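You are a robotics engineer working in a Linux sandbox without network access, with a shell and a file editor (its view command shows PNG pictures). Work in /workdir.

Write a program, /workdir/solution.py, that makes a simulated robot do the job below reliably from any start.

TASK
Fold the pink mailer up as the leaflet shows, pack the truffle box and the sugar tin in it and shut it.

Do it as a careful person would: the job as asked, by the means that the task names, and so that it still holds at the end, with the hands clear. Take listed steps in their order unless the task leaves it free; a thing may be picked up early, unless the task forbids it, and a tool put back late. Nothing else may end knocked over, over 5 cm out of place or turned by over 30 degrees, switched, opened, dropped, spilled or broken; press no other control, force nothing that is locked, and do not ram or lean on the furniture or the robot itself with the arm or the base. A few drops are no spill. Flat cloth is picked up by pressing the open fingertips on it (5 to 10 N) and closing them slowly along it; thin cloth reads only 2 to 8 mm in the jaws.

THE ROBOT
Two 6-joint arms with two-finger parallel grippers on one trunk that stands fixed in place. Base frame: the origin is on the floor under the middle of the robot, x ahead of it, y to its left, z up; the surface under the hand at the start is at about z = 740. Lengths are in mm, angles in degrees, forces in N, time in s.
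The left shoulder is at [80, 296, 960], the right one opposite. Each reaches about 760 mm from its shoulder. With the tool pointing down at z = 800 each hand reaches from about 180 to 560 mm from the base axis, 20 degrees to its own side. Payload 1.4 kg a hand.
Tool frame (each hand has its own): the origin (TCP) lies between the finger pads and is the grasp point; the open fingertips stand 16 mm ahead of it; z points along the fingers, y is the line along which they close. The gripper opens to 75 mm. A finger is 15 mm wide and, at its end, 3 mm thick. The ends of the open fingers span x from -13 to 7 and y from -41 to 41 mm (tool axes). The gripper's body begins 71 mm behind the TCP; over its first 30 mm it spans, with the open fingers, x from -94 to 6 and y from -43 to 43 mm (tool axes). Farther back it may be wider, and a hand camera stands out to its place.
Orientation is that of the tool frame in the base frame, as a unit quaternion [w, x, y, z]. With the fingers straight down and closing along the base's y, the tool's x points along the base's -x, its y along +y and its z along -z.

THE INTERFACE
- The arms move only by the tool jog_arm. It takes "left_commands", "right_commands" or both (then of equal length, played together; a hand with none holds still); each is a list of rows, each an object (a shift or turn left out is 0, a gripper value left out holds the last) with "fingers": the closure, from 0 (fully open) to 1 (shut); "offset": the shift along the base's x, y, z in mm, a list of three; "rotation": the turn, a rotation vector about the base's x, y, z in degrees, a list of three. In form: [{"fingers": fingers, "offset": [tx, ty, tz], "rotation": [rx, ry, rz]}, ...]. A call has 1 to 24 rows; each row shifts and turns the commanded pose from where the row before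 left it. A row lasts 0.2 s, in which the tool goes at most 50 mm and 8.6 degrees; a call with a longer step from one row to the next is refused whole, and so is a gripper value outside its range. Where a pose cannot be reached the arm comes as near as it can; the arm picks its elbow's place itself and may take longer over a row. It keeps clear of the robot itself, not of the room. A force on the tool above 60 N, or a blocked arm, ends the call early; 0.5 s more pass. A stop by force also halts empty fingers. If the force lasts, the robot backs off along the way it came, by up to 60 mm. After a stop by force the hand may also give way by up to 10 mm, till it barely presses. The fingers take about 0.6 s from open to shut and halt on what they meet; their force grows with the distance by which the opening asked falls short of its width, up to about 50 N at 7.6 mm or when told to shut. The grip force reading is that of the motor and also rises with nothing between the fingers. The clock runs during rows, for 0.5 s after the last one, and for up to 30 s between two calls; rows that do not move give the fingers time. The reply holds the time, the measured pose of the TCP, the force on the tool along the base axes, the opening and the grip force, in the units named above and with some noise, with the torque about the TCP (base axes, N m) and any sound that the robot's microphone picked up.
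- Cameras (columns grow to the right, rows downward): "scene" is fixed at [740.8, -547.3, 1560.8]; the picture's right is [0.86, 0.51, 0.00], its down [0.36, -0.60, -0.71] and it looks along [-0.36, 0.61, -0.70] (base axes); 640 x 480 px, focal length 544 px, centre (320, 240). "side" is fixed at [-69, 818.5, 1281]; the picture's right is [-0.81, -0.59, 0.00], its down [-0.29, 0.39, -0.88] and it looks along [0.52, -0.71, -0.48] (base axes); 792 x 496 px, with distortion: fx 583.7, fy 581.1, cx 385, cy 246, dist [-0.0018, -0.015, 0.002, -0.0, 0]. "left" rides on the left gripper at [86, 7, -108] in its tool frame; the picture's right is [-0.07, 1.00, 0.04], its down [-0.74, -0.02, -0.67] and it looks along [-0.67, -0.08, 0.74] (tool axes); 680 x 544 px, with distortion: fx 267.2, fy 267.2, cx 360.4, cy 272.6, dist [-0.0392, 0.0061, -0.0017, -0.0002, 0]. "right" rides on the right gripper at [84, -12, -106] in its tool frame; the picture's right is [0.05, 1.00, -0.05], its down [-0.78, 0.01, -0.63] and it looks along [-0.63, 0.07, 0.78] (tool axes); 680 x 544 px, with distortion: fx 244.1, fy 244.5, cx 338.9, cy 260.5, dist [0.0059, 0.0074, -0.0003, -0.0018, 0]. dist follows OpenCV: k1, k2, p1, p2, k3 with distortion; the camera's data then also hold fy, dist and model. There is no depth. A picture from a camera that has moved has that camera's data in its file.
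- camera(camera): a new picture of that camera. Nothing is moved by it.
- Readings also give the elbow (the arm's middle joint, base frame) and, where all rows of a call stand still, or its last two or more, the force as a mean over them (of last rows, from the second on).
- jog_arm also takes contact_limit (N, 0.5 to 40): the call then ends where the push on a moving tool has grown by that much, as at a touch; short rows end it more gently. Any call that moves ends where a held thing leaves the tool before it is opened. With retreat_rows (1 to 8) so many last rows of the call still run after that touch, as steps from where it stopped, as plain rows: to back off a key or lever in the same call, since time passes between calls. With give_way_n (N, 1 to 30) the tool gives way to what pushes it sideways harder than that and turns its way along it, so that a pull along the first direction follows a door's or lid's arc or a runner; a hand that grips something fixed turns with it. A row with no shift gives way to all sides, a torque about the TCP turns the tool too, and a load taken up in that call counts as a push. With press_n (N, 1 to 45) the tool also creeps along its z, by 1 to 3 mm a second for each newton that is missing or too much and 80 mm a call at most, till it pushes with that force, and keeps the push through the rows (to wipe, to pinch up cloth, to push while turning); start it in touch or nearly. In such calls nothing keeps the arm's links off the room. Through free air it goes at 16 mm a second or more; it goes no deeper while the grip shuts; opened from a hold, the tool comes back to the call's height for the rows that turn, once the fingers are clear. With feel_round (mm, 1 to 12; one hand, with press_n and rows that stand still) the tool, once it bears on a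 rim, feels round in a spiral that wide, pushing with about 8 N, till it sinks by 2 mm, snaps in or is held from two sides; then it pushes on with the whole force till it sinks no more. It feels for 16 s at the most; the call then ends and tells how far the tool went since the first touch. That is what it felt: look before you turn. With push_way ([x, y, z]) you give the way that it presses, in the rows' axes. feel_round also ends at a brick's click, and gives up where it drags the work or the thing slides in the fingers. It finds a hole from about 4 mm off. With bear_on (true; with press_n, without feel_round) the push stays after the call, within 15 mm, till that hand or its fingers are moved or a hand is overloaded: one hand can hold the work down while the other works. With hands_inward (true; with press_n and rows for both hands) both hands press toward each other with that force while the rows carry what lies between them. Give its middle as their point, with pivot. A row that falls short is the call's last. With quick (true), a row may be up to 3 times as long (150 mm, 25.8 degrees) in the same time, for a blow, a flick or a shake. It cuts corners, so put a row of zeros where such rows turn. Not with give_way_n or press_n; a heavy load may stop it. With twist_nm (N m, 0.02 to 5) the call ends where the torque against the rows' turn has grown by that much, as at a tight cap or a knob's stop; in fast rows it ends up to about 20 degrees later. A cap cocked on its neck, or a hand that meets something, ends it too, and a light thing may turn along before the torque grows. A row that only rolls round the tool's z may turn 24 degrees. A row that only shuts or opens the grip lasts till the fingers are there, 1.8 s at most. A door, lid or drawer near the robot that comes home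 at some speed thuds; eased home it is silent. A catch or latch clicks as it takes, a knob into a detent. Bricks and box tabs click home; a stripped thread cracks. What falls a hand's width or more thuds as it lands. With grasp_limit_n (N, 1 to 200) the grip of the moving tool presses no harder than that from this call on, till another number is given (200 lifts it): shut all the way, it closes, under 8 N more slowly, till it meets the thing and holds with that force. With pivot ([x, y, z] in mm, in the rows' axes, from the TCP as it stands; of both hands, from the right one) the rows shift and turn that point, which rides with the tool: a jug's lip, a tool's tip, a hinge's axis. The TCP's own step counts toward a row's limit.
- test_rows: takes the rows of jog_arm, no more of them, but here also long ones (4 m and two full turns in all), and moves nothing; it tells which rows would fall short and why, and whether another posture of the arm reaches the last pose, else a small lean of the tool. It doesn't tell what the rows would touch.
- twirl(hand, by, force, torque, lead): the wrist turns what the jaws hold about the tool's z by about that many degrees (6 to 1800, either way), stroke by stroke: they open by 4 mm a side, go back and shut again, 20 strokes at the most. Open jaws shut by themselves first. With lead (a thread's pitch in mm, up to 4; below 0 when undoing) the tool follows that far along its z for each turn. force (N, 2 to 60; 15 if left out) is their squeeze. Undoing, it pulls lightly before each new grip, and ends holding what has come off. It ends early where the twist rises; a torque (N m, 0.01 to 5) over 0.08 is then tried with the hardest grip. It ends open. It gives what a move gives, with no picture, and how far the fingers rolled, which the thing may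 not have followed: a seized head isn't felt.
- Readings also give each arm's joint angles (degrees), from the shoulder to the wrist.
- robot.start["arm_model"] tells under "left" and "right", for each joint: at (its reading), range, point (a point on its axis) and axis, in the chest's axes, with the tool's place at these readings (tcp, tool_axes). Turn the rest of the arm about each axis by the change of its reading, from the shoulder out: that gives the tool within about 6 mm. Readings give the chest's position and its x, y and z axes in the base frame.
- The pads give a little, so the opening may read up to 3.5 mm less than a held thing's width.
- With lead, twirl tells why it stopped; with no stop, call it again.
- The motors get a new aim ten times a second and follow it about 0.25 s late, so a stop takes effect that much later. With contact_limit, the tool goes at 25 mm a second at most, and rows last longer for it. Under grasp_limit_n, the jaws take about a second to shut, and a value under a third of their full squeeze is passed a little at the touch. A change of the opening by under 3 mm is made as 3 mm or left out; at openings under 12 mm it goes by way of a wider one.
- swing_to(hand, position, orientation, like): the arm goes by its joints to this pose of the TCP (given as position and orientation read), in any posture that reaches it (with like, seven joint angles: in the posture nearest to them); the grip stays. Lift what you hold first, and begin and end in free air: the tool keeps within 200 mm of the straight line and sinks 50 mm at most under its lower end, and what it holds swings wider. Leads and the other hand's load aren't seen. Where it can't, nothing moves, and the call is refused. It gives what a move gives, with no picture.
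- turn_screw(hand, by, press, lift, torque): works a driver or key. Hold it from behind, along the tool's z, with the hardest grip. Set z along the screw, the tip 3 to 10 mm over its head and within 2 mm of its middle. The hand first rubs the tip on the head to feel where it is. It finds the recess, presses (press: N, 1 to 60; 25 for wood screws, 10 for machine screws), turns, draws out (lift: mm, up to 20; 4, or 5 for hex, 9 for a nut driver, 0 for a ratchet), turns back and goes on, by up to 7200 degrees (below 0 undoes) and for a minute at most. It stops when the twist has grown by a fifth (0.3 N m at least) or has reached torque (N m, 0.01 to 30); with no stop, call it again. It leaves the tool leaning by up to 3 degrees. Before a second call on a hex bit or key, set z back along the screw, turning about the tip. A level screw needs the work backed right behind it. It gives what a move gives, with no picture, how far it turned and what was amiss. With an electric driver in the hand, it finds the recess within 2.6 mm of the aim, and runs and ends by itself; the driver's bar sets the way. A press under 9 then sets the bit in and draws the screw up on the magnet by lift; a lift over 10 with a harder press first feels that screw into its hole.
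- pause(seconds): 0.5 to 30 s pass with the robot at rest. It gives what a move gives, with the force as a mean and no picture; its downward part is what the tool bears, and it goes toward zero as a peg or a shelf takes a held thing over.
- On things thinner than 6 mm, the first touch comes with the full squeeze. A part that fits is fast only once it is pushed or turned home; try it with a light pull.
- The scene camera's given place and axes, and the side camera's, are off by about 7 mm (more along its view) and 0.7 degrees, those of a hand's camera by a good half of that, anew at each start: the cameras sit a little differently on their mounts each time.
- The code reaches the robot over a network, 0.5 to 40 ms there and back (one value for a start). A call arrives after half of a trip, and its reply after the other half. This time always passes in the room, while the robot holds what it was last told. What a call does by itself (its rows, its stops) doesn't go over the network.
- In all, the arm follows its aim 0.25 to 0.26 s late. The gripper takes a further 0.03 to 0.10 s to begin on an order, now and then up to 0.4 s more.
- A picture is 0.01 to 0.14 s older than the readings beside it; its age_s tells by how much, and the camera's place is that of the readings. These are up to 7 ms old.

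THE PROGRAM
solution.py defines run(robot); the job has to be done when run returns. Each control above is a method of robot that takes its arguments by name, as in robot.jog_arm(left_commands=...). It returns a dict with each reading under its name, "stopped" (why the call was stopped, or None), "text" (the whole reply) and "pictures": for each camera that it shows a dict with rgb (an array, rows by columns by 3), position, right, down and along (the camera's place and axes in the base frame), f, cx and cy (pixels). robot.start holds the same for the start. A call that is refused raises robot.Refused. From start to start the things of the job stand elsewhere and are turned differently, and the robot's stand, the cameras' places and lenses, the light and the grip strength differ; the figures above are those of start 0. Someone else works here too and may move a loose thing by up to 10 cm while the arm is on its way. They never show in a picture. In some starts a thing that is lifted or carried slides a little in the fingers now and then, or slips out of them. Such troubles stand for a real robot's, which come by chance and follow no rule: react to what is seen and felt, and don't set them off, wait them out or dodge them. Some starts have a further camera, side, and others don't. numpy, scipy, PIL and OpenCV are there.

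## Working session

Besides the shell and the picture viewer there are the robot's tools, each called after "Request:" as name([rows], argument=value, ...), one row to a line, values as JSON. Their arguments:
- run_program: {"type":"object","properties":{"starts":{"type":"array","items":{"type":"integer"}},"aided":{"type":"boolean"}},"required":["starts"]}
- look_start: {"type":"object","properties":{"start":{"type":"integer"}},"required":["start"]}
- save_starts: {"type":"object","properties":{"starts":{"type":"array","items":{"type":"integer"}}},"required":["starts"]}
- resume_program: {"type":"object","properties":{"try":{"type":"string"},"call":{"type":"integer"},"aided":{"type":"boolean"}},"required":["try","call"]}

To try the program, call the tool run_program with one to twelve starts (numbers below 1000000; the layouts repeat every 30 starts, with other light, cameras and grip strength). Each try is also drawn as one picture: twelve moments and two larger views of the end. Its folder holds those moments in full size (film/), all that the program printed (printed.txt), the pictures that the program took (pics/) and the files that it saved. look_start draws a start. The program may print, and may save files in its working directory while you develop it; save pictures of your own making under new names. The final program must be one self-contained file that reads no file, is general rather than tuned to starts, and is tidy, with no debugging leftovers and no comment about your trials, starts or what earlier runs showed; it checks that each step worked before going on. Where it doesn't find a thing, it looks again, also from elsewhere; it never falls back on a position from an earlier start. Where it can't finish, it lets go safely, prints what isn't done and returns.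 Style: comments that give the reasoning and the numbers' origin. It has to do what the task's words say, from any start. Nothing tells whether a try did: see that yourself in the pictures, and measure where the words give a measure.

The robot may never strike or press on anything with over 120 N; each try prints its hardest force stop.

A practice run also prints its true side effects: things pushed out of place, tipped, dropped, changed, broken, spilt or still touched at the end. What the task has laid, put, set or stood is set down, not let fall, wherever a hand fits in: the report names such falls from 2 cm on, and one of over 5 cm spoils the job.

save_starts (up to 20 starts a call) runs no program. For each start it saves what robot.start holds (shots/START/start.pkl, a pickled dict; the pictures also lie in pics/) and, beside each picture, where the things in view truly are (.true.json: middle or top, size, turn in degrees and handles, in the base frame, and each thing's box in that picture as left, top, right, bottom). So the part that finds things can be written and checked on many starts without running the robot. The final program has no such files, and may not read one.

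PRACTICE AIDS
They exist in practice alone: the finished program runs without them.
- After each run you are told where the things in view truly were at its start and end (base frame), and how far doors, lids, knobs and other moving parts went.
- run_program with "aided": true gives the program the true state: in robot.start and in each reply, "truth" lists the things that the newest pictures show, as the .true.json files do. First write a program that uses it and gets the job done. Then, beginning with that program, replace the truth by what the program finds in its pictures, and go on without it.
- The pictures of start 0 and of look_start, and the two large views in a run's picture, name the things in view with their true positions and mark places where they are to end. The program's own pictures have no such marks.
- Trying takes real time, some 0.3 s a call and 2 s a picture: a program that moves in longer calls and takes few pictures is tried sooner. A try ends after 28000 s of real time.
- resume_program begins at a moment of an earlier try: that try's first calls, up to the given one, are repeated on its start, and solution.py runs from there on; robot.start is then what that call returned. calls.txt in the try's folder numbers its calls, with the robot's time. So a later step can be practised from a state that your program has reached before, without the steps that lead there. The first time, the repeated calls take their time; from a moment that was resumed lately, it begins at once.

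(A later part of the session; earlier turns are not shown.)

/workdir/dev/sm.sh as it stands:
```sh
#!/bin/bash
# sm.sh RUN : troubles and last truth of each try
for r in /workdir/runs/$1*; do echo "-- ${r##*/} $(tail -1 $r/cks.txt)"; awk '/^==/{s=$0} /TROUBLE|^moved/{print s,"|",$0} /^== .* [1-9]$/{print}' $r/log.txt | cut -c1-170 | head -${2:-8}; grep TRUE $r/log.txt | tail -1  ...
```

Request:
run_program(starts=[48,50,53,54,26,29,16,28,72,62], aided=true)

```text
start 48: the program ran to its end; ended at 1066 s after 578 calls; force stops 0; side effects: none; picture: runs/133_start48/film.png
truly, at the start (base frame, mm): pink mailer middle [423.0, 153.0, 734.0], turned -113.0 degrees; truffle box middle [445.0, 438.0, 744.0], turned -24.0 degrees; pink mailer inside top [427.0, 151.0, 735.0], turned -113.0 degrees; sugar tin middle [534.0, -250.0, 742.0], turned -46.0 degrees; battery middle [385.0, -430.0, 747.0], turned -102.0 degrees; battery middle [346.0, -421.0, 747.0], turned -102.0 degrees; battery rest middle [365.0, -426.0, 740.0], turned -102.0 degrees; white globe middle [465.0, -387.0, 757.0], turned 47.0 degrees; pink mailer left front ear middle [384.0, 295.0, 734.0], turned to -0.0 degrees (shut 90.0, open 0.0); white globe middle [507.0, -427.0, 757.0], turned 47.0 degrees; pink mailer front wall middle [338.0, 188.0, 734.0], turned to 0.0 degrees (shut 90.0, open 0.0); white globe middle [505.0, -345.0, 757.0], turned 47.0 degrees; globe holder middle [506.0, -386.0, 738.0], turned -43.0 degrees; pink mailer left outer wall middle [472.0, 270.0, 734.0], turned to -0.0 degrees (shut 90.0, open 0.0); white globe middle [547.0, -385.0, 757.0], turned 47.0 degrees; pink mailer left wall top middle [487.0, 304.0, 734.0], turned to -0.0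 degrees (shut 90.0, open 0.0)
truly, at the end (base frame, mm): pink mailer middle [417.0, -7.0, 734.0], turned -92.0 degrees; truffle box middle [449.0, -4.0, 747.0], turned -92.0 degrees; pink mailer inside top [421.0, -7.0, 735.0], turned -92.0 degrees; sugar tin middle [400.0, -23.0, 745.0], turned -103.0 degrees; battery middle [346.0, -421.0, 747.0], turned -102.0 degrees; battery middle [385.0, -430.0, 747.0], turned -102.0 degrees; battery rest middle [365.0, -426.0, 740.0], turned -102.0 degrees; white globe middle [465.0, -387.0, 757.0], turned 47.0 degrees; copper post middle [257.0, 469.0, 763.0], turned 24.0 degrees; white globe middle [505.0, -345.0, 757.0], turned 47.0 degrees; white globe middle [507.0, -427.0, 757.0], turned 47.0 degrees; globe holder middle [506.0, -386.0, 738.0], turned -43.0 degrees; copper post middle [230.0, 535.0, 763.0], turned 36.0 degrees; white globe middle [547.0, -385.0, 757.0], turned 47.0 degrees; pink mailer right wall top middle [415.0, -97.0, 801.0], turned to 91.8 degrees (shut 90.0, open 0.0); pink mailer right front ear middle [382.0, -96.0, 766.0], turned to 89.5 degrees (shut 90.0, open 0.0)
truly, parts that move: pink mailer left front ear turns from 90 (shut) to 0 (open) degrees: -0 at the start, -78.3 to 149.4 on the way, 89.5 at the end; pink mailer front wall turns from 90 (shut) to 0 (open) degrees: 0 at the start, 0 to 161.2 on the way, 89.4 at the end; pink mailer left outer wall turns from 90 (shut) to 0 (open) degrees: -0 at the start, -2 to 90.4 on the way, 89.6 at the end; pink mailer left wall top turns from 90 (shut) to 0 (open) degrees: -0 at the start, -0 to 95 on the way, 93.8 at the end; pink mailer left inner wall turns from 90 (shut) to 0 (open) degrees: -0 at the start, -0 to 121.9 on the way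, 85.6 at the end; pink mailer right outer wall turns from 90 (shut) to 0 (open) degrees: -0 at the start, -0.4 to 90.4 on the way, 89.6 at the end; pink mailer right front ear turns from 90 (shut) to 0 (open) degrees: -0 at the start, -78.3 to 149.3 on the way, 89.5 at the end; pink mailer right wall top turns from 90 (shut) to 0 (open) degrees: 0 at the start, 0 to 94.9 on the way, 91.8 at the end
The mailer is folded, packed and shut.

start 50: the program ran to its end; ended at 1080 s after 571 calls; force stops 0; side effects: none; picture: runs/133_start50/film.png
truly, at the start (base frame, mm): pink mailer middle [398.0, -65.0, 740.0], turned -124.0 degrees; truffle box middle [340.0, 366.0, 749.0], turned 65.0 degrees; pink mailer inside top [401.0, -67.0, 741.0], turned -124.0 degrees; sugar tin middle [387.0, -306.0, 748.0], turned 56.0 degrees; pink mailer left front ear middle [387.0, 83.0, 740.0], turned to -0.0 degrees (shut 90.0, open 0.0); pink mailer front wall middle [321.0, -13.0, 740.0], turned to 0.0 degrees (shut 90.0, open 0.0); pink mailer left outer wall middle [469.0, 41.0, 740.0], turned to -0.0 degrees (shut 90.0, open 0.0); pink mailer left wall top middle [489.0, 71.0, 740.0], turned to -0.0 degrees (shut 90.0, open 0.0); battery middle [351.0, -544.0, 753.0], turned -83.0 degrees; pink mailer left inner wall middle [510.0, 102.0, 740.0], turned to -0.0 degrees (shut 90.0, open 0.0); battery middle [391.0, -539.0, 753.0], turned -83.0 degrees; battery rest middle [371.0, -541.0, 746.0], turned -83.0 degrees; pink mailer right front ear middle [257.0, -110.0, 740.0], turned to -0.0 degrees (shut 90.0, open 0.0); pink mailer left back ear middle [538.0, -19.0, 740.0], turned to 0.0 degrees (shut 90.0, open 0.0); pink mailer back wall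 middle [475.0, -116.0, 740.0], turned to -0.0 degrees (shut 90.0, open 0.0); pink mailer right outer wall middle [327.0, -170.0, 740.0], turned to -0.0 degrees (shut 90.0, open 0.0)
truly, at the end (base frame, mm): truffle box middle [471.0, 3.0, 752.0], turned -89.0 degrees; sugar tin middle [419.0, -12.0, 751.0], turned 62.0 degrees; copper post middle [284.0, 413.0, 769.0], turned 1.0 degrees; copper post middle [270.0, 513.0, 769.0], turned 33.0 degrees; battery middle [351.0, -544.0, 753.0], turned -83.0 degrees; battery middle [391.0, -539.0, 753.0], turned -83.0 degrees; battery rest middle [371.0, -541.0, 746.0], turned -83.0 degrees; pink mailer left wall top middle [435.0, 94.0, 807.0], turned to 93.7 degrees (shut 90.0, open 0.0); copper post middle [275.0, 569.0, 769.0], turned 35.0 degrees; white globe middle [510.0, -516.0, 763.0], turned 35.0 degrees; pink mailer right wall top middle [437.0, -87.0, 807.0], turned to 93.4 degrees (shut 90.0, open 0.0); pink mailer left front ear middle [402.0, 93.0, 772.0], turned to 89.5 degrees (shut 90.0, open 0.0); pink mailer left outer wall middle [435.0, 97.0, 774.0], turned to 89.6 degrees (shut 90.0, open 0.0); pink mailer left inner wall middle [435.0, 90.0, 773.0], turned to 85.7 degrees (shut 90.0, open 0.0); pink mailer right outer wall middle [437.0, -90.0, 774.0], turned to 89.6 degrees (shut 90.0, open 0.0); pink mailer left lid wing middle [436.0, 80.0, 780.0], turned to 101.8 degrees (shut 90.0, open 0.0)
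truly, parts that move: pink mailer left front ear turns from 90 (shut) to 0 (open) degrees: -0 at the start, -77.2 to 150.1 on the way, 89.5 at the end; pink mailer front wall turns from 90 (shut) to 0 (open) degrees: 0 at the start, 0 to 160.9 on the way, 89.4 at the end; pink mailer left outer wall turns from 90 (shut) to 0 (open) degrees: -0 at the start, -0 to 90.5 on the way, 89.6 at the end; pink mailer left wall top turns from 90 (shut) to 0 (open) degrees: -0 at the start, -0 to 95.1 on the way, 93.7 at the end; pink mailer left inner wall turns from 90 (shut) to 0 (open) degrees: -0 at the start, -0 to 125.1 on the way, 85.7 at the end; pink mailer right front ear turns from 90 (shut) to 0 (open) degrees: -0 at the start, -77.2 to 149.6 on the way, 89.5 at the end; pink mailer left back ear turns from 90 (shut) to 0 (open) degrees: 0 at the start, 0 to 158 on the way, 89.5 at the end; pink mailer back wall turns from 90 (shut) to 0 (open) degrees: -0 at the start, -0.1 to 91.1 on the way, 90.8 at the end
The mailer is folded, packed and shut.

start 53: the program ran to its end; ended at 1391 s after 729 calls; force stops 0; side effects: none; picture: runs/133_start53/film.png
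truly, at the start (base frame, mm): pink mailer middle [366.0, 98.0, 741.0], turned -75.0 degrees; truffle box middle [449.0, 401.0, 750.0], turned -12.0 degrees; pink mailer inside top [370.0, 99.0, 743.0], turned -75.0 degrees; sugar tin middle [456.0, -296.0, 750.0], turned -23.0 degrees; battery middle [319.0, -474.0, 754.0], turned -102.0 degrees; white globe middle [441.0, -438.0, 764.0], turned -3.0 degrees; battery middle [281.0, -466.0, 754.0], turned -102.0 degrees; battery rest middle [300.0, -470.0, 747.0], turned -102.0 degrees; white globe middle [444.0, -381.0, 764.0], turned -3.0 degrees; white globe middle [499.0, -442.0, 764.0], turned -3.0 degrees; pink mailer left outer wall middle [332.0, 220.0, 741.0], turned to -0.0 degrees (shut 90.0, open 0.0); pink mailer left wall top middle [323.0, 256.0, 741.0], turned to -0.0 degrees (shut 90.0, open 0.0); globe holder middle [472.0, -411.0, 745.0], turned -93.0 degrees; pink mailer left back ear middle [423.0, 234.0, 741.0], turned to 0.0 degrees (shut 90.0, open 0.0); white globe middle [502.0, -384.0, 764.0], turned -3.0 degrees; pink mailer left front ear middle [247.0, 186.0, 741.0], turned to -0.0 degrees (shut 90.0, open 0.0)
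truly, at the end (base frame, mm): pink mailer middle [488.0, 54.0, 741.0], turned -74.0 degrees; truffle box middle [517.0, 62.0, 753.0], turned -75.0 degrees; sugar tin middle [471.0, 26.0, 753.0], turned 15.0 degrees; white globe middle [444.0, -381.0, 764.0], turned -3.0 degrees; white globe middle [441.0, -438.0, 764.0], turned -3.0 degrees; battery middle [319.0, -474.0, 754.0], turned -102.0 degrees; battery middle [281.0, -466.0, 754.0], turned -102.0 degrees; battery rest middle [300.0, -470.0, 747.0], turned -102.0 degrees; white globe middle [502.0, -384.0, 764.0], turned -3.0 degrees; globe holder middle [472.0, -411.0, 745.0], turned -93.0 degrees; white globe middle [499.0, -442.0, 764.0], turned -3.0 degrees; copper post middle [271.0, 538.0, 771.0], turned 42.0 degrees; pink mailer left wall top middle [463.0, 140.0, 808.0], turned to 94.1 degrees (shut 90.0, open 0.0); pink mailer left lid wing middle [463.0, 127.0, 820.0], turned to 101.8 degrees (shut 90.0, open 0.0); pink mailer left outer wall middle [462.0, 144.0, 775.0], turned to 89.6 degrees (shut 90.0, open 0.0); pink mailer left inner wall middle [464.0, 137.0, 775.0], turned to 85.3 degrees (shut 90.0, open 0.0)
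truly, parts that move: pink mailer left outer wall turns from 90 (shut) to 0 (open) degrees: -0 at the start, -0 to 90.4 on the way, 89.6 at the end; pink mailer left wall top turns from 90 (shut) to 0 (open) degrees: -0 at the start, -0 to 94.9 on the way, 94.1 at the end; pink mailer left back ear turns from 90 (shut) to 0 (open) degrees: 0 at the start, 0 to 148.6 on the way, 89.5 at the end; pink mailer left front ear turns from 90 (shut) to 0 (open) degrees: -0 at the start, -71.4 to 149.4 on the way, 89.5 at the end; pink mailer left inner wall turns from 90 (shut) to 0 (open) degrees: -0 at the start, -0 to 121.6 on the way, 85.3 at the end; pink mailer back wall turns from 90 (shut) to 0 (open) degrees: -0 at the start, -0.5 to 91.2 on the way, 91.1 at the end; pink mailer front wall turns from 90 (shut) to 0 (open) degrees: 0 at the start, 0 to 159.1 on the way, 90.7 at the end; pink mailer right outer wall turns from 90 (shut) to 0 (open) degrees: -0 at the start, -0.2 to 90.4 on the way, 89.6 at the end
not done: tuck in the lid l=57 tf=55
not done: tuck in the lid l=58 tf=48
not done: tuck in the lid l=45 tf=78
Could not tuck in the lid: the mailer is not as it was expected.
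not done: tuck in the lid l=46 tf=74
Giving up: 5 attempts to tuck in the lid have failed. Not done: tuck in the lid, press home the lid.

start 54: the program ran to its end; ended at 1128 s after 597 calls; force stops 0; side effects: none; picture: runs/133_start54/film.png
truly, at the start (base frame, mm): pink mailer middle [446.0, 158.0, 749.0], turned -55.0 degrees; truffle box middle [333.0, 479.0, 759.0], turned 171.0 degrees; pink mailer inside top [449.0, 160.0, 751.0], turned -55.0 degrees; sugar tin middle [567.0, -209.0, 758.0], turned -154.0 degrees; pink mailer left wall top middle [351.0, 291.0, 749.0], turned to -0.0 degrees (shut 90.0, open 0.0); pink mailer left outer wall middle [372.0, 261.0, 749.0], turned to -0.0 degrees (shut 90.0, open 0.0); pink mailer left inner wall middle [330.0, 321.0, 749.0], turned to -0.0 degrees (shut 90.0, open 0.0); pink mailer left front ear middle [304.0, 200.0, 749.0], turned to -0.0 degrees (shut 90.0, open 0.0); pink mailer left back ear middle [453.0, 306.0, 749.0], turned to 0.0 degrees (shut 90.0, open 0.0); battery middle [460.0, -374.0, 763.0], turned -119.0 degrees; battery rest middle [477.0, -384.0, 756.0], turned -119.0 degrees; battery middle [496.0, -394.0, 763.0], turned -119.0 degrees; pink mailer front wall middle [371.0, 105.0, 749.0], turned to 0.0 degrees (shut 90.0, open 0.0); pink mailer back wall middle [522.0, 212.0, 749.0], turned to -0.0 degrees (shut 90.0, open 0.0); pink mailer left lid wing middle [534.0, 352.0, 749.0], turned to 0.0 degrees (shut 90.0, open 0.0); pink mailer lid middle [595.0, 265.0, 749.0], turned to -0.0 degrees (shut 90.0, open 0.0)
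truly, at the end (base frame, mm): pink mailer middle [420.0, -4.0, 749.0], turned -92.0 degrees; truffle box middle [455.0, 3.0, 762.0], turned 88.0 degrees; pink mailer inside top [424.0, -4.0, 751.0], turned -92.0 degrees; sugar tin middle [407.0, -16.0, 761.0], turned -85.0 degrees; battery middle [460.0, -374.0, 763.0], turned -119.0 degrees; battery rest middle [477.0, -384.0, 756.0], turned -119.0 degrees; battery middle [496.0, -394.0, 763.0], turned -119.0 degrees; pink mailer right wall top middle [417.0, -94.0, 816.0], turned to 93.1 degrees (shut 90.0, open 0.0); pink mailer left wall top middle [422.0, 86.0, 816.0], turned to 93.6 degrees (shut 90.0, open 0.0); white globe middle [574.0, -293.0, 773.0], turned 16.0 degrees; pink mailer right front ear middle [384.0, -93.0, 782.0], turned to 89.5 degrees (shut 90.0, open 0.0); pink mailer left front ear middle [389.0, 87.0, 782.0], turned to 89.5 degrees (shut 90.0, open 0.0); pink mailer right outer wall middle [417.0, -97.0, 783.0], turned to 89.6 degrees (shut 90.0, open 0.0); white globe middle [591.0, -351.0, 773.0], turned 16.0 degrees; pink mailer left outer wall middle [422.0, 90.0, 783.0], turned to 89.6 degrees (shut 90.0, open 0.0); pink mailer right inner wall middle [417.0, -90.0, 783.0], turned to 86.2 degrees (shut 90.0, open 0.0)
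truly, parts that move: pink mailer left wall top turns from 90 (shut) to 0 (open) degrees: -0 at the start, -0 to 94.9 on the way, 93.6 at the end; pink mailer left outer wall turns from 90 (shut) to 0 (open) degrees: -0 at the start, -0.2 to 90.5 on the way, 89.6 at the end; pink mailer left inner wall turns from 90 (shut) to 0 (open) degrees: -0 at the start, -0 to 126.4 on the way, 85.7 at the end; pink mailer left front ear turns from 90 (shut) to 0 (open) degrees: -0 at the start, -77.3 to 149.7 on the way, 89.5 at the end; pink mailer left back ear turns from 90 (shut) to 0 (open) degrees: 0 at the start, 0 to 147.5 on the way, 89.5 at the end; pink mailer front wall turns from 90 (shut) to 0 (open) degrees: 0 at the start, 0 to 160.9 on the way, 89.4 at the end; pink mailer back wall turns from 90 (shut) to 0 (open) degrees: -0 at the start, -0.1 to 91.1 on the way, 90.8 at the end; pink mailer left lid wing turns from 90 (shut) to 0 (open) degrees: 0 at the start, 0 to 167.9 on the way, 99.3 at the end
The mailer is folded, packed and shut.

start 26: the program ran to its end; ended at 1110 s after 579 calls; force stops 0; side effects: none; picture: runs/133_start26/film.png
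truly, at the start (base frame, mm): pink mailer middle [439.0, 161.0, 740.0], turned -59.0 degrees; truffle box middle [465.0, 480.0, 749.0], turned -118.0 degrees; pink mailer inside top [443.0, 163.0, 741.0], turned -59.0 degrees; sugar tin middle [625.0, -194.0, 748.0], turned -128.0 degrees; pink mailer left front ear middle [301.0, 214.0, 740.0], turned to -0.0 degrees (shut 90.0, open 0.0); pink mailer left outer wall middle [374.0, 270.0, 740.0], turned to -0.0 degrees (shut 90.0, open 0.0); pink mailer left wall top middle [355.0, 302.0, 740.0], turned to -0.0 degrees (shut 90.0, open 0.0); pink mailer left inner wall middle [337.0, 333.0, 740.0], turned to -0.0 degrees (shut 90.0, open 0.0); pink mailer front wall middle [360.0, 114.0, 740.0], turned to 0.0 degrees (shut 90.0, open 0.0); pink mailer left back ear middle [458.0, 307.0, 740.0], turned to 0.0 degrees (shut 90.0, open 0.0); battery middle [497.0, -422.0, 753.0], turned -87.0 degrees; pink mailer back wall middle [519.0, 208.0, 740.0], turned to -0.0 degrees (shut 90.0, open 0.0); battery rest middle [518.0, -421.0, 746.0], turned -87.0 degrees; battery middle [539.0, -420.0, 753.0], turned -87.0 degrees; pink mailer right front ear middle [420.0, 14.0, 740.0], turned to -0.0 degrees (shut 90.0, open 0.0); pink mailer left lid wing middle [542.0, 347.0, 740.0], turned to 0.0 degrees (shut 90.0, open 0.0)
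truly, at the end (base frame, mm): pink mailer middle [420.0, 2.0, 740.0], turned -89.0 degrees; truffle box middle [449.0, 10.0, 752.0], turned 91.0 degrees; pink mailer inside top [424.0, 2.0, 741.0], turned -89.0 degrees; sugar tin middle [398.0, -15.0, 751.0], turned -125.0 degrees; battery middle [497.0, -422.0, 753.0], turned -87.0 degrees; battery rest middle [518.0, -421.0, 746.0], turned -87.0 degrees; battery middle [539.0, -420.0, 753.0], turned -87.0 degrees; pink mailer left wall top middle [418.0, 92.0, 807.0], turned to 93.8 degrees (shut 90.0, open 0.0); pink mailer right wall top middle [422.0, -88.0, 807.0], turned to 93.7 degrees (shut 90.0, open 0.0); white globe middle [576.0, -323.0, 764.0], turned -22.0 degrees; copper post middle [290.0, 584.0, 769.0], turned 26.0 degrees; pink mailer left front ear middle [385.0, 91.0, 772.0], turned to 89.5 degrees (shut 90.0, open 0.0); pink mailer right front ear middle [389.0, -89.0, 772.0], turned to 89.5 degrees (shut 90.0, open 0.0); pink mailer left outer wall middle [418.0, 96.0, 774.0], turned to 89.6 degrees (shut 90.0, open 0.0); pink mailer right outer wall middle [422.0, -91.0, 774.0], turned to 89.6 degrees (shut 90.0, open 0.0); pink mailer left inner wall middle [418.0, 88.0, 773.0], turned to 85.6 degrees (shut 90.0, open 0.0)
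truly, parts that move: pink mailer left front ear turns from 90 (shut) to 0 (open) degrees: -0 at the start, -75 to 149.2 on the way, 89.5 at the end; pink mailer left outer wall turns from 90 (shut) to 0 (open) degrees: -0 at the start, -0 to 90.4 on the way, 89.6 at the end; pink mailer left wall top turns from 90 (shut) to 0 (open) degrees: -0 at the start, -0.1 to 94.8 on the way, 93.8 at the end; pink mailer left inner wall turns from 90 (shut) to 0 (open) degrees: -0 at the start, -0 to 123.1 on the way, 85.6 at the end; pink mailer front wall turns from 90 (shut) to 0 (open) degrees: 0 at the start, 0 to 160.2 on the way, 89.4 at the end; pink mailer left back ear turns from 90 (shut) to 0 (open) degrees: 0 at the start, 0 to 167.1 on the way, 89.5 at the end; pink mailer back wall turns from 90 (shut) to 0 (open) degrees: -0 at the start, -0.1 to 91.1 on the way, 90.8 at the end; pink mailer right front ear turns from 90 (shut) to 0 (open) degrees: -0 at the start, -75 to 150 on the way, 89.5 at the end
The mailer is folded, packed and shut.

start 29: the program ran to its end; ended at 1086 s after 576 calls; force stops 0; side effects: none; picture: runs/133_start29/film.png
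truly, at the start (base frame, mm): pink mailer middle [451.0, 214.0, 739.0], turned -94.0 degrees; truffle box middle [597.0, 484.0, 749.0], turned 159.0 degrees; pink mailer inside top [455.0, 214.0, 741.0], turned -94.0 degrees; sugar tin middle [633.0, -92.0, 746.0], turned -68.0 degrees; battery middle [458.0, -416.0, 753.0], turned -59.0 degrees; battery middle [494.0, -395.0, 753.0], turned -59.0 degrees; battery rest middle [475.0, -405.0, 745.0], turned -59.0 degrees; pink mailer left front ear middle [367.0, 336.0, 739.0], turned to -0.0 degrees (shut 90.0, open 0.0); copper post middle [274.0, 521.0, 769.0], turned 58.0 degrees; pink mailer left inner wall middle [464.0, 414.0, 739.0], turned to -0.0 degrees (shut 90.0, open 0.0); pink mailer left wall top middle [461.0, 377.0, 739.0], turned to -0.0 degrees (shut 90.0, open 0.0); pink mailer left outer wall middle [459.0, 341.0, 739.0], turned to -0.0 degrees (shut 90.0, open 0.0); white globe middle [568.0, -327.0, 764.0], turned -34.0 degrees; pink mailer front wall middle [359.0, 220.0, 739.0], turned to 0.0 degrees (shut 90.0, open 0.0); white globe middle [619.0, -361.0, 764.0], turned -34.0 degrees; pink mailer left back ear middle [549.0, 324.0, 739.0], turned to 0.0 degrees (shut 90.0, open 0.0)
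truly, at the end (base frame, mm): pink mailer middle [422.0, -12.0, 739.0], turned -91.0 degrees; truffle box middle [456.0, 2.0, 752.0], turned 89.0 degrees; pink mailer inside top [426.0, -12.0, 741.0], turned -91.0 degrees; sugar tin middle [405.0, -25.0, 749.0], turned -65.0 degrees; battery middle [458.0, -416.0, 753.0], turned -59.0 degrees; battery middle [494.0, -395.0, 753.0], turned -59.0 degrees; battery rest middle [475.0, -405.0, 745.0], turned -59.0 degrees; copper post middle [274.0, 521.0, 769.0], turned 58.0 degrees; pink mailer right wall top middle [421.0, -102.0, 806.0], turned to 92.1 degrees (shut 90.0, open 0.0); white globe middle [568.0, -327.0, 764.0], turned -34.0 degrees; pink mailer right front ear middle [388.0, -102.0, 772.0], turned to 89.5 degrees (shut 90.0, open 0.0); pink mailer right outer wall middle [421.0, -105.0, 773.0], turned to 89.6 degrees (shut 90.0, open 0.0); pink mailer left wall top middle [423.0, 78.0, 806.0], turned to 93.8 degrees (shut 90.0, open 0.0); pink mailer right inner wall middle [421.0, -98.0, 773.0], turned to 87.3 degrees (shut 90.0, open 0.0); pink mailer right lid wing middle [422.0, -90.0, 779.0], turned to 98.9 degrees (shut 90.0, open 0.0); pink mailer left front ear middle [390.0, 79.0, 772.0], turned to 89.5 degrees (shut 90.0, open 0.0)
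truly, parts that move: pink mailer left front ear turns from 90 (shut) to 0 (open) degrees: -0 at the start, -77.2 to 150.1 on the way, 89.5 at the end; pink mailer left inner wall turns from 90 (shut) to 0 (open) degrees: -0 at the start, -0 to 122.9 on the way, 85.6 at the end; pink mailer left wall top turns from 90 (shut) to 0 (open) degrees: -0 at the start, -0 to 94.9 on the way, 93.8 at the end; pink mailer left outer wall turns from 90 (shut) to 0 (open) degrees: -0 at the start, -0 to 90.5 on the way, 89.6 at the end; pink mailer front wall turns from 90 (shut) to 0 (open) degrees: 0 at the start, 0 to 160.9 on the way, 89.4 at the end; pink mailer left back ear turns from 90 (shut) to 0 (open) degrees: 0 at the start, 0 to 158.6 on the way, 89.5 at the end; pink mailer right front ear turns from 90 (shut) to 0 (open) degrees: -0 at the start, -77.2 to 149.9 on the way, 89.5 at the end; pink mailer right outer wall turns from 90 (shut) to 0 (open) degrees: -0 at the start, -0 to 90.4 on the way, 89.6 at the end
The mailer is folded, packed and shut.

start 16: the program ran to its end; ended at 907 s after 474 calls; force stops 0; side effects: none; picture: runs/133_start16/film.png
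truly, at the start (base frame, mm): pink mailer middle [348.0, 171.0, 742.0], turned -50.0 degrees; truffle box middle [251.0, 486.0, 751.0], turned -108.0 degrees; pink mailer inside top [351.0, 174.0, 743.0], turned -50.0 degrees; sugar tin middle [471.0, -263.0, 750.0], turned 155.0 degrees; pink mailer left outer wall middle [267.0, 269.0, 742.0], turned to -0.0 degrees (shut 90.0, open 0.0); pink mailer left wall top middle [243.0, 297.0, 742.0], turned to -0.0 degrees (shut 90.0, open 0.0); pink mailer left back ear middle [343.0, 319.0, 742.0], turned to 0.0 degrees (shut 90.0, open 0.0); battery middle [426.0, -392.0, 755.0], turned -30.0 degrees; pink mailer left inner wall middle [220.0, 325.0, 742.0], turned to -0.0 degrees (shut 90.0, open 0.0); pink mailer left front ear middle [204.0, 202.0, 742.0], turned to -0.0 degrees (shut 90.0, open 0.0); battery middle [446.0, -356.0, 755.0], turned -30.0 degrees; battery rest middle [436.0, -374.0, 748.0], turned -30.0 degrees; pink mailer back wall middle [419.0, 231.0, 742.0], turned to -0.0 degrees (shut 90.0, open 0.0); pink mailer front wall middle [278.0, 112.0, 742.0], turned to 0.0 degrees (shut 90.0, open 0.0); pink mailer left lid wing middle [420.0, 372.0, 742.0], turned to 0.0 degrees (shut 90.0, open 0.0); pink mailer lid middle [489.0, 289.0, 742.0], turned to -0.0 degrees (shut 90.0, open 0.0)
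truly, at the end (base frame, mm): pink mailer middle [419.0, -1.0, 742.0], turned -90.0 degrees; truffle box middle [195.0, 488.0, 751.0], turned -108.0 degrees; pink mailer inside top [423.0, -1.0, 743.0], turned -90.0 degrees; sugar tin middle [354.0, -317.0, 750.0], turned 125.0 degrees; battery middle [426.0, -392.0, 755.0], turned -30.0 degrees; battery middle [446.0, -356.0, 755.0], turned -30.0 degrees; battery rest middle [436.0, -374.0, 748.0], turned -30.0 degrees; white globe middle [543.0, -331.0, 766.0], turned 65.0 degrees; pink mailer left lid wing middle [480.0, 106.0, 867.0], turned to 0.4 degrees (shut 90.0, open 0.0); pink mailer right lid wing middle [479.0, -108.0, 867.0], turned to 1.0 degrees (shut 90.0, open 0.0); pink mailer left wall top middle [420.0, 89.0, 809.0], turned to 93.5 degrees (shut 90.0, open 0.0); pink mailer right wall top middle [419.0, -91.0, 809.0], turned to 90.7 degrees (shut 90.0, open 0.0); copper post middle [154.0, 504.0, 771.0], turned 12.0 degrees; white globe middle [569.0, -276.0, 766.0], turned 65.0 degrees; pink mailer left front ear middle [387.0, 89.0, 774.0], turned to 89.5 degrees (shut 90.0, open 0.0); pink mailer left outer wall middle [420.0, 93.0, 776.0], turned to 89.6 degrees (shut 90.0, open 0.0)
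truly, parts that move: pink mailer left outer wall turns from 90 (shut) to 0 (open) degrees: -0 at the start, -2 to 90.6 on the way, 89.6 at the end; pink mailer left wall top turns from 90 (shut) to 0 (open) degrees: -0 at the start, -0 to 94.8 on the way, 93.5 at the end; pink mailer left back ear turns from 90 (shut) to 0 (open) degrees: 0 at the start, 0 to 166.3 on the way, 89.5 at the end; pink mailer left inner wall turns from 90 (shut) to 0 (open) degrees: -0 at the start, -0 to 127.6 on the way, 85.9 at the end; pink mailer left front ear turns from 90 (shut) to 0 (open) degrees: -0 at the start, -77.2 to 148.7 on the way, 89.5 at the end; pink mailer back wall turns from 90 (shut) to 0 (open) degrees: -0 at the start, -0.2 to 89.2 on the way, 89.2 at the end; pink mailer front wall turns from 90 (shut) to 0 (open) degrees: 0 at the start, 0 to 160.9 on the way, 89.2 at the end; pink mailer left lid wing turns from 90 (shut) to 0 (open) degrees: 0 at the start, 0 to 0.4 on the way, 0.4 at the end
Could not pack the truffle box: the hands find no room.
Could not pack the truffle box: the hands find no room.
Could not pack the truffle box: the hands find no room.
Could not pack the truffle box: the hands find no room.
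Could not pack the truffle box: the hands find no room.
Giving up: 5 attempts to pack the truffle box have failed. Not done: pack the truffle box, pack the sugar tin, fold the right lid wing, fold the left lid wing, fold the tuck flap, tuck in the lid, press home the lid.

start 28: the program ran to its end; ended at 1072 s after 559 calls; force stops 0; side effects: none; picture: runs/133_start28/film.png
truly, at the start (base frame, mm): pink mailer middle [374.0, -47.0, 746.0], turned -113.0 degrees; truffle box middle [559.0, 214.0, 755.0], turned -7.0 degrees; pink mailer inside top [377.0, -49.0, 747.0], turned -113.0 degrees; sugar tin middle [484.0, -395.0, 754.0], turned -111.0 degrees; copper post middle [318.0, 467.0, 775.0], turned -9.0 degrees; copper post middle [341.0, 354.0, 775.0], turned -60.0 degrees; copper post middle [364.0, 511.0, 775.0], turned 7.0 degrees; battery middle [267.0, -538.0, 759.0], turned -84.0 degrees; battery middle [309.0, -534.0, 759.0], turned -84.0 degrees; battery rest middle [288.0, -536.0, 752.0], turned -84.0 degrees; copper post middle [338.0, 614.0, 775.0], turned 12.0 degrees; white globe middle [390.0, -558.0, 770.0], turned -18.0 degrees; white globe middle [370.0, -617.0, 770.0], turned -18.0 degrees; white globe middle [448.0, -578.0, 770.0], turned -18.0 degrees; globe holder middle [409.0, -597.0, 750.0], turned -108.0 degrees; white globe middle [429.0, -636.0, 770.0], turned -18.0 degrees
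truly, at the end (base frame, mm): pink mailer middle [420.0, -8.0, 746.0], turned -93.0 degrees; truffle box middle [453.0, -7.0, 758.0], turned -93.0 degrees; pink mailer inside top [424.0, -8.0, 747.0], turned -93.0 degrees; sugar tin middle [399.0, -22.0, 757.0], turned -103.0 degrees; copper post middle [341.0, 354.0, 775.0], turned -60.0 degrees; copper post middle [318.0, 467.0, 775.0], turned -9.0 degrees; copper post middle [364.0, 511.0, 775.0], turned 7.0 degrees; battery middle [309.0, -534.0, 759.0], turned -84.0 degrees; battery middle [267.0, -538.0, 759.0], turned -84.0 degrees; battery rest middle [288.0, -536.0, 752.0], turned -84.0 degrees; pink mailer right wall top middle [415.0, -98.0, 813.0], turned to 92.0 degrees (shut 90.0, open 0.0); white globe middle [390.0, -558.0, 770.0], turned -18.0 degrees; pink mailer right front ear middle [382.0, -96.0, 778.0], turned to 89.5 degrees (shut 90.0, open 0.0); pink mailer right outer wall middle [414.0, -102.0, 779.0], turned to 89.6 degrees (shut 90.0, open 0.0); pink mailer left wall top middle [426.0, 82.0, 812.0], turned to 93.8 degrees (shut 90.0, open 0.0); pink mailer right inner wall middle [415.0, -94.0, 779.0], turned to 87.4 degrees (shut 90.0, open 0.0)
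truly, parts that move: pink mailer left inner wall turns from 90 (shut) to 0 (open) degrees: -0 at the start, -0 to 122.5 on the way, 85.6 at the end; pink mailer left front ear turns from 90 (shut) to 0 (open) degrees: -0 at the start, -74 to 149.5 on the way, 89.5 at the end; pink mailer right inner wall turns from 90 (shut) to 0 (open) degrees: 0 at the start, 0 to 122.1 on the way, 87.4 at the end; pink mailer right wall top turns from 90 (shut) to 0 (open) degrees: 0 at the start, -0.2 to 94.9 on the way, 92 at the end; pink mailer right back ear turns from 90 (shut) to 0 (open) degrees: 0 at the start, 0 to 152 on the way, 89.5 at the end; pink mailer right outer wall turns from 90 (shut) to 0 (open) degrees: -0 at the start, -0 to 90.4 on the way, 89.6 at the end; pink mailer right lid wing turns from 90 (shut) to 0 (open) degrees: 0 at the start, 0 to 169.5 on the way, 100.2 at the end; pink mailer back wall turns from 90 (shut) to 0 (open) degrees: -0 at the start, -0.8 to 91.1 on the way, 90.8 at the end
The mailer is folded, packed and shut.

start 72: the program ran to its end; ended at 1171 s after 620 calls; force stops 0; side effects: none; picture: runs/133_start72/film.png
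truly, at the start (base frame, mm): pink mailer middle [448.0, 84.0, 736.0], turned -155.0 degrees; truffle box middle [331.0, 350.0, 745.0], turned -98.0 degrees; pink mailer inside top [450.0, 80.0, 737.0], turned -155.0 degrees; sugar tin middle [456.0, -245.0, 744.0], turned -103.0 degrees; pink mailer right back ear middle [380.0, -47.0, 736.0], turned to -0.0 degrees (shut 90.0, open 0.0); pink mailer front wall middle [409.0, 168.0, 736.0], turned to 0.0 degrees (shut 90.0, open 0.0); pink mailer right wall top middle [299.0, 16.0, 736.0], turned to -0.0 degrees (shut 90.0, open 0.0); pink mailer right inner wall middle [266.0, 0.0, 736.0], turned to -0.0 degrees (shut 90.0, open 0.0); pink mailer right outer wall middle [333.0, 31.0, 736.0], turned to -0.0 degrees (shut 90.0, open 0.0); pink mailer right front ear middle [304.0, 118.0, 736.0], turned to -0.0 degrees (shut 90.0, open 0.0); pink mailer right lid wing middle [428.0, -128.0, 736.0], turned to 0.0 degrees (shut 90.0, open 0.0); pink mailer left front ear middle [516.0, 215.0, 736.0], turned to -0.0 degrees (shut 90.0, open 0.0); pink mailer back wall middle [487.0, 0.0, 736.0], turned to -0.0 degrees (shut 90.0, open 0.0); pink mailer lid middle [525.0, -83.0, 736.0], turned to -0.0 degrees (shut 90.0, open 0.0); copper post middle [355.0, 447.0, 765.0], turned -23.0 degrees; pink mailer left outer wall middle [563.0, 137.0, 736.0], turned to -0.0 degrees (shut 90.0, open 0.0)
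truly, at the end (base frame, mm): pink mailer middle [428.0, -4.0, 736.0], turned -94.0 degrees; sugar tin middle [407.0, -18.0, 747.0], turned -104.0 degrees; copper post middle [355.0, 447.0, 765.0], turned -23.0 degrees; copper post middle [321.0, 496.0, 765.0], turned 4.0 degrees; battery middle [421.0, -505.0, 749.0], turned -63.0 degrees; copper post middle [337.0, 543.0, 765.0], turned -21.0 degrees; battery middle [386.0, -522.0, 749.0], turned -63.0 degrees; battery rest middle [403.0, -513.0, 742.0], turned -63.0 degrees; pink mailer right wall top middle [422.0, -94.0, 803.0], turned to 92.3 degrees (shut 90.0, open 0.0); pink mailer left wall top middle [434.0, 86.0, 803.0], turned to 93.8 degrees (shut 90.0, open 0.0); pink mailer right outer wall middle [421.0, -97.0, 770.0], turned to 89.6 degrees (shut 90.0, open 0.0); pink mailer left front ear middle [401.0, 88.0, 768.0], turned to 89.5 degrees (shut 90.0, open 0.0); pink mailer right inner wall middle [422.0, -90.0, 770.0], turned to 87.1 degrees (shut 90.0, open 0.0); pink mailer right lid wing middle [424.0, -82.0, 776.0], turned to 99.6 degrees (shut 90.0, open 0.0); pink mailer left outer wall middle [434.0, 89.0, 770.0], turned to 89.6 degrees (shut 90.0, open 0.0); pink mailer right back ear middle [454.0, -96.0, 768.0], turned to 89.5 degrees (shut 90.0, open 0.0)
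truly, parts that move: pink mailer right back ear turns from 90 (shut) to 0 (open) degrees: -0 at the start, -0 to 148.9 on the way, 89.5 at the end; pink mailer front wall turns from 90 (shut) to 0 (open) degrees: 0 at the start, 0 to 161 on the way, 89.3 at the end; pink mailer right wall top turns from 90 (shut) to 0 (open) degrees: -0 at the start, -0 to 94.9 on the way, 92.3 at the end; pink mailer right inner wall turns from 90 (shut) to 0 (open) degrees: -0 at the start, -0 to 121.8 on the way, 87.1 at the end; pink mailer right outer wall turns from 90 (shut) to 0 (open) degrees: -0 at the start, -0 to 90.4 on the way, 89.6 at the end; pink mailer right front ear turns from 90 (shut) to 0 (open) degrees: -0 at the start, -77.6 to 149.9 on the way, 89.5 at the end; pink mailer right lid wing turns from 90 (shut) to 0 (open) degrees: 0 at the start, 0 to 168.3 on the way, 99.6 at the end; pink mailer left front ear turns from 90 (shut) to 0 (open) degrees: -0 at the start, -77.6 to 150.2 on the way, 89.5 at the end
Could not pack the sugar tin: a move ended early: stopped in row 1 (right hand): the held thing left the tool; the commanded pose is now the measured one.
The mailer is folded, packed and shut.

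start 62: the program ran to its end; ended at 1119 s after 590 calls; force stops 0; side effects: none; picture: runs/133_start62/film.png
truly, at the start (base frame, mm): pink mailer middle [419.0, 180.0, 744.0], turned -77.0 degrees; truffle box middle [478.0, 496.0, 753.0], turned -2.0 degrees; pink mailer inside top [423.0, 181.0, 745.0], turned -77.0 degrees; sugar tin middle [639.0, -12.0, 752.0], turned 31.0 degrees; battery middle [407.0, -342.0, 757.0], turned -131.0 degrees; battery middle [437.0, -368.0, 757.0], turned -131.0 degrees; copper post middle [315.0, 537.0, 773.0], turned 53.0 degrees; battery rest middle [422.0, -355.0, 750.0], turned -131.0 degrees; copper post middle [307.0, 606.0, 773.0], turned 22.0 degrees; white globe middle [515.0, -338.0, 767.0], turned -54.0 degrees; copper post middle [304.0, 693.0, 773.0], turned 24.0 degrees; white globe middle [549.0, -386.0, 767.0], turned -54.0 degrees; white globe middle [562.0, -304.0, 767.0], turned -54.0 degrees; globe holder middle [556.0, -345.0, 748.0], turned -144.0 degrees; pink mailer left inner wall middle [376.0, 375.0, 744.0], turned to -0.0 degrees (shut 90.0, open 0.0); copper post middle [290.0, 792.0, 773.0], turned -53.0 degrees
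truly, at the end (base frame, mm): sugar tin middle [410.0, -10.0, 755.0], turned 27.0 degrees; battery middle [407.0, -342.0, 757.0], turned -131.0 degrees; battery middle [437.0, -368.0, 757.0], turned -131.0 degrees; battery rest middle [422.0, -355.0, 750.0], turned -131.0 degrees; white globe middle [515.0, -338.0, 767.0], turned -54.0 degrees; copper post middle [315.0, 537.0, 773.0], turned 53.0 degrees; white globe middle [549.0, -386.0, 767.0], turned -54.0 degrees; white globe middle [562.0, -304.0, 767.0], turned -54.0 degrees; pink mailer left wall top middle [423.0, 92.0, 811.0], turned to 93.3 degrees (shut 90.0, open 0.0); globe holder middle [556.0, -345.0, 748.0], turned -144.0 degrees; pink mailer right wall top middle [424.0, -88.0, 811.0], turned to 93.6 degrees (shut 90.0, open 0.0); pink mailer left front ear middle [390.0, 92.0, 776.0], turned to 89.5 degrees (shut 90.0, open 0.0); pink mailer left outer wall middle [423.0, 96.0, 778.0], turned to 89.6 degrees (shut 90.0, open 0.0); white globe middle [597.0, -352.0, 767.0], turned -54.0 degrees; pink mailer right outer wall middle [424.0, -91.0, 778.0], turned to 89.6 degrees (shut 90.0, open 0.0); pink mailer left inner wall middle [423.0, 89.0, 778.0], turned to 86.1 degrees (shut 90.0, open 0.0)
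truly, parts that move: pink mailer left inner wall turns from 90 (shut) to 0 (open) degrees: -0 at the start, -0 to 126.1 on the way, 86.1 at the end; pink mailer left wall top turns from 90 (shut) to 0 (open) degrees: -0 at the start, -0 to 94.9 on the way, 93.3 at the end; pink mailer left outer wall turns from 90 (shut) to 0 (open) degrees: -0 at the start, -0 to 90.4 on the way, 89.6 at the end; pink mailer left front ear turns from 90 (shut) to 0 (open) degrees: -0 at the start, -77.3 to 149.9 on the way, 89.5 at the end; pink mailer left back ear turns from 90 (shut) to 0 (open) degrees: 0 at the start, 0 to 155.9 on the way, 90 at the end; pink mailer front wall turns from 90 (shut) to 0 (open) degrees: 0 at the start, 0 to 160.9 on the way, 89.4 at the end; pink mailer back wall turns from 90 (shut) to 0 (open) degrees: -0 at the start, -0.8 to 91.1 on the way, 90.8 at the end; pink mailer right front ear turns from 90 (shut) to 0 (open) degrees: -0 at the start, -77.3 to 149.3 on the way, 89.5 at the end
Could not pack the sugar tin: the hands find no room.
The mailer is folded, packed and shut.
```

```bash
cd /workdir; dev/sm.sh 133
```

```text
-- 133_start16 cls 399 768
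== pack the truffle box 0 | TROUBLE the hands find no room run do_job act pack pick_up choose
== pack the truffle box 0 | TROUBLE the hands find no room do_job act pack pick_up pull_nearer choose
== pack the truffle box 1
== pack the truffle box 1 | TROUBLE the hands find no room run do_job act pack pick_up choose
== pack the truffle box 1 | TROUBLE the hands find no room do_job act pack pick_up pull_nearer choose
== pack the truffle box 2
== pack the truffle box 2 | TROUBLE the hands find no room run do_job act pack pick_up choose
== pack the truffle box 2 | TROUBLE the hands find no room do_job act pack pick_up pull_nearer choose
 #458 TRUE [419, -1, 742] -90 fw=89 lfe=90 lbe=90 low=90 lwt=94 liw=86 rfe=90 rwt=91 riw=89 rlw=1
-- 133_start26 til 575 1094
== lift the right back ear 0 | moved sugar tin [625.9 -196.4 746.6] [687.3 -180.7 747. ]
 #575 TRUE [420, 2, 740] -89 fw=89 l=92 tf=88 lfe=90 lbe=90 low=90 lwt=94 liw=86 llw=100 rfe=90 rwt=94 rlw=98
-- 133_start28 til 555 1056
 #555 TRUE [420, -8, 746] -93 fw=89 l=92 tf=88 lfe=90 low=90 lwt=94 liw=86 llw=102 rfe=90 rwt=92 riw=87 rlw=100
-- 133_start29 til 572 1070
 #572 TRUE [422, -12, 739] -91 fw=89 l=92 tf=88 lfe=90 lbe=90 low=90 lwt=94 liw=86 llw=100 rfe=90 rwt=92 rlw=99
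-- 133_start48 til 574 1050
 #574 TRUE [417, -7, 734] -92 fw=89 l=92 tf=88 lfe=90 low=90 lwt=94 liw=86 llw=100 rfe=90 rwt=92 riw=88 rlw=99
-- 133_start50 til 567 1063
 #567 TRUE [436, 3, 740] -89 fw=89 l=92 tf=88 lfe=90 low=90 lwt=94 liw=86 llw=102 rfe=90 rbe=90 row=90 rwt=93 riw=86 rlw=102
-- 133_start53 til4 725 1374
== tuck in the lid 1
== tuck in the lid 2
== tuck in the lid 3
== tuck in the lid 3 | TROUBLE the mailer is not as it was expected do_job act tuck_in set_up look look
== tuck in the lid 4
== tuck in the lid 4 | TROUBLE 5 attempts to tuck in the lid have failed <module> run main go run do_job
 #725 TRUE [488, 54, 741] -74 fw=91 bw=91 l=55 tf=37 low=90 lwt=94 llw=102 rfe=90 row=90 rwt=94 riw=86 rlw=98
-- 133_start54 til 593 1112
 #593 TRUE [420, -4, 749] -92 fw=89 l=92 tf=88 lfe=90 lbe=90 low=90 lwt=94 liw=86 llw=99 rfe=90 rwt=93 rlw=101
-- 133_start62 til 586 1104
== pack the sugar tin 0 | TROUBLE the hands find no room run do_job act pack set_up choose
== pack the sugar tin 1
 #586 TRUE [424, 2, 744] -90 fw=89 bw=91 l=92 tf=88 lfe=90 low=90 lwt=93 liw=86 llw=100 rfe=90 row=90 rwt=94 riw=86 rlw=102
-- 133_start72 til 616 1154
== pack the sugar tin 0 | TROUBLE a move ended early: stopped in row 1 (right hand): the held thing left the tool; the commanded pose is now the measured one pack set_up 
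== pack the sugar tin 1
 #616 TRUE [428, -4, 736] -94 fw=89 l=91 tf=88 lfe=90 low=90 lwt=94 liw=86 llw=100 rfe=90 rbe=90 row=90 rwt=92 riw=87 rlw=100
```

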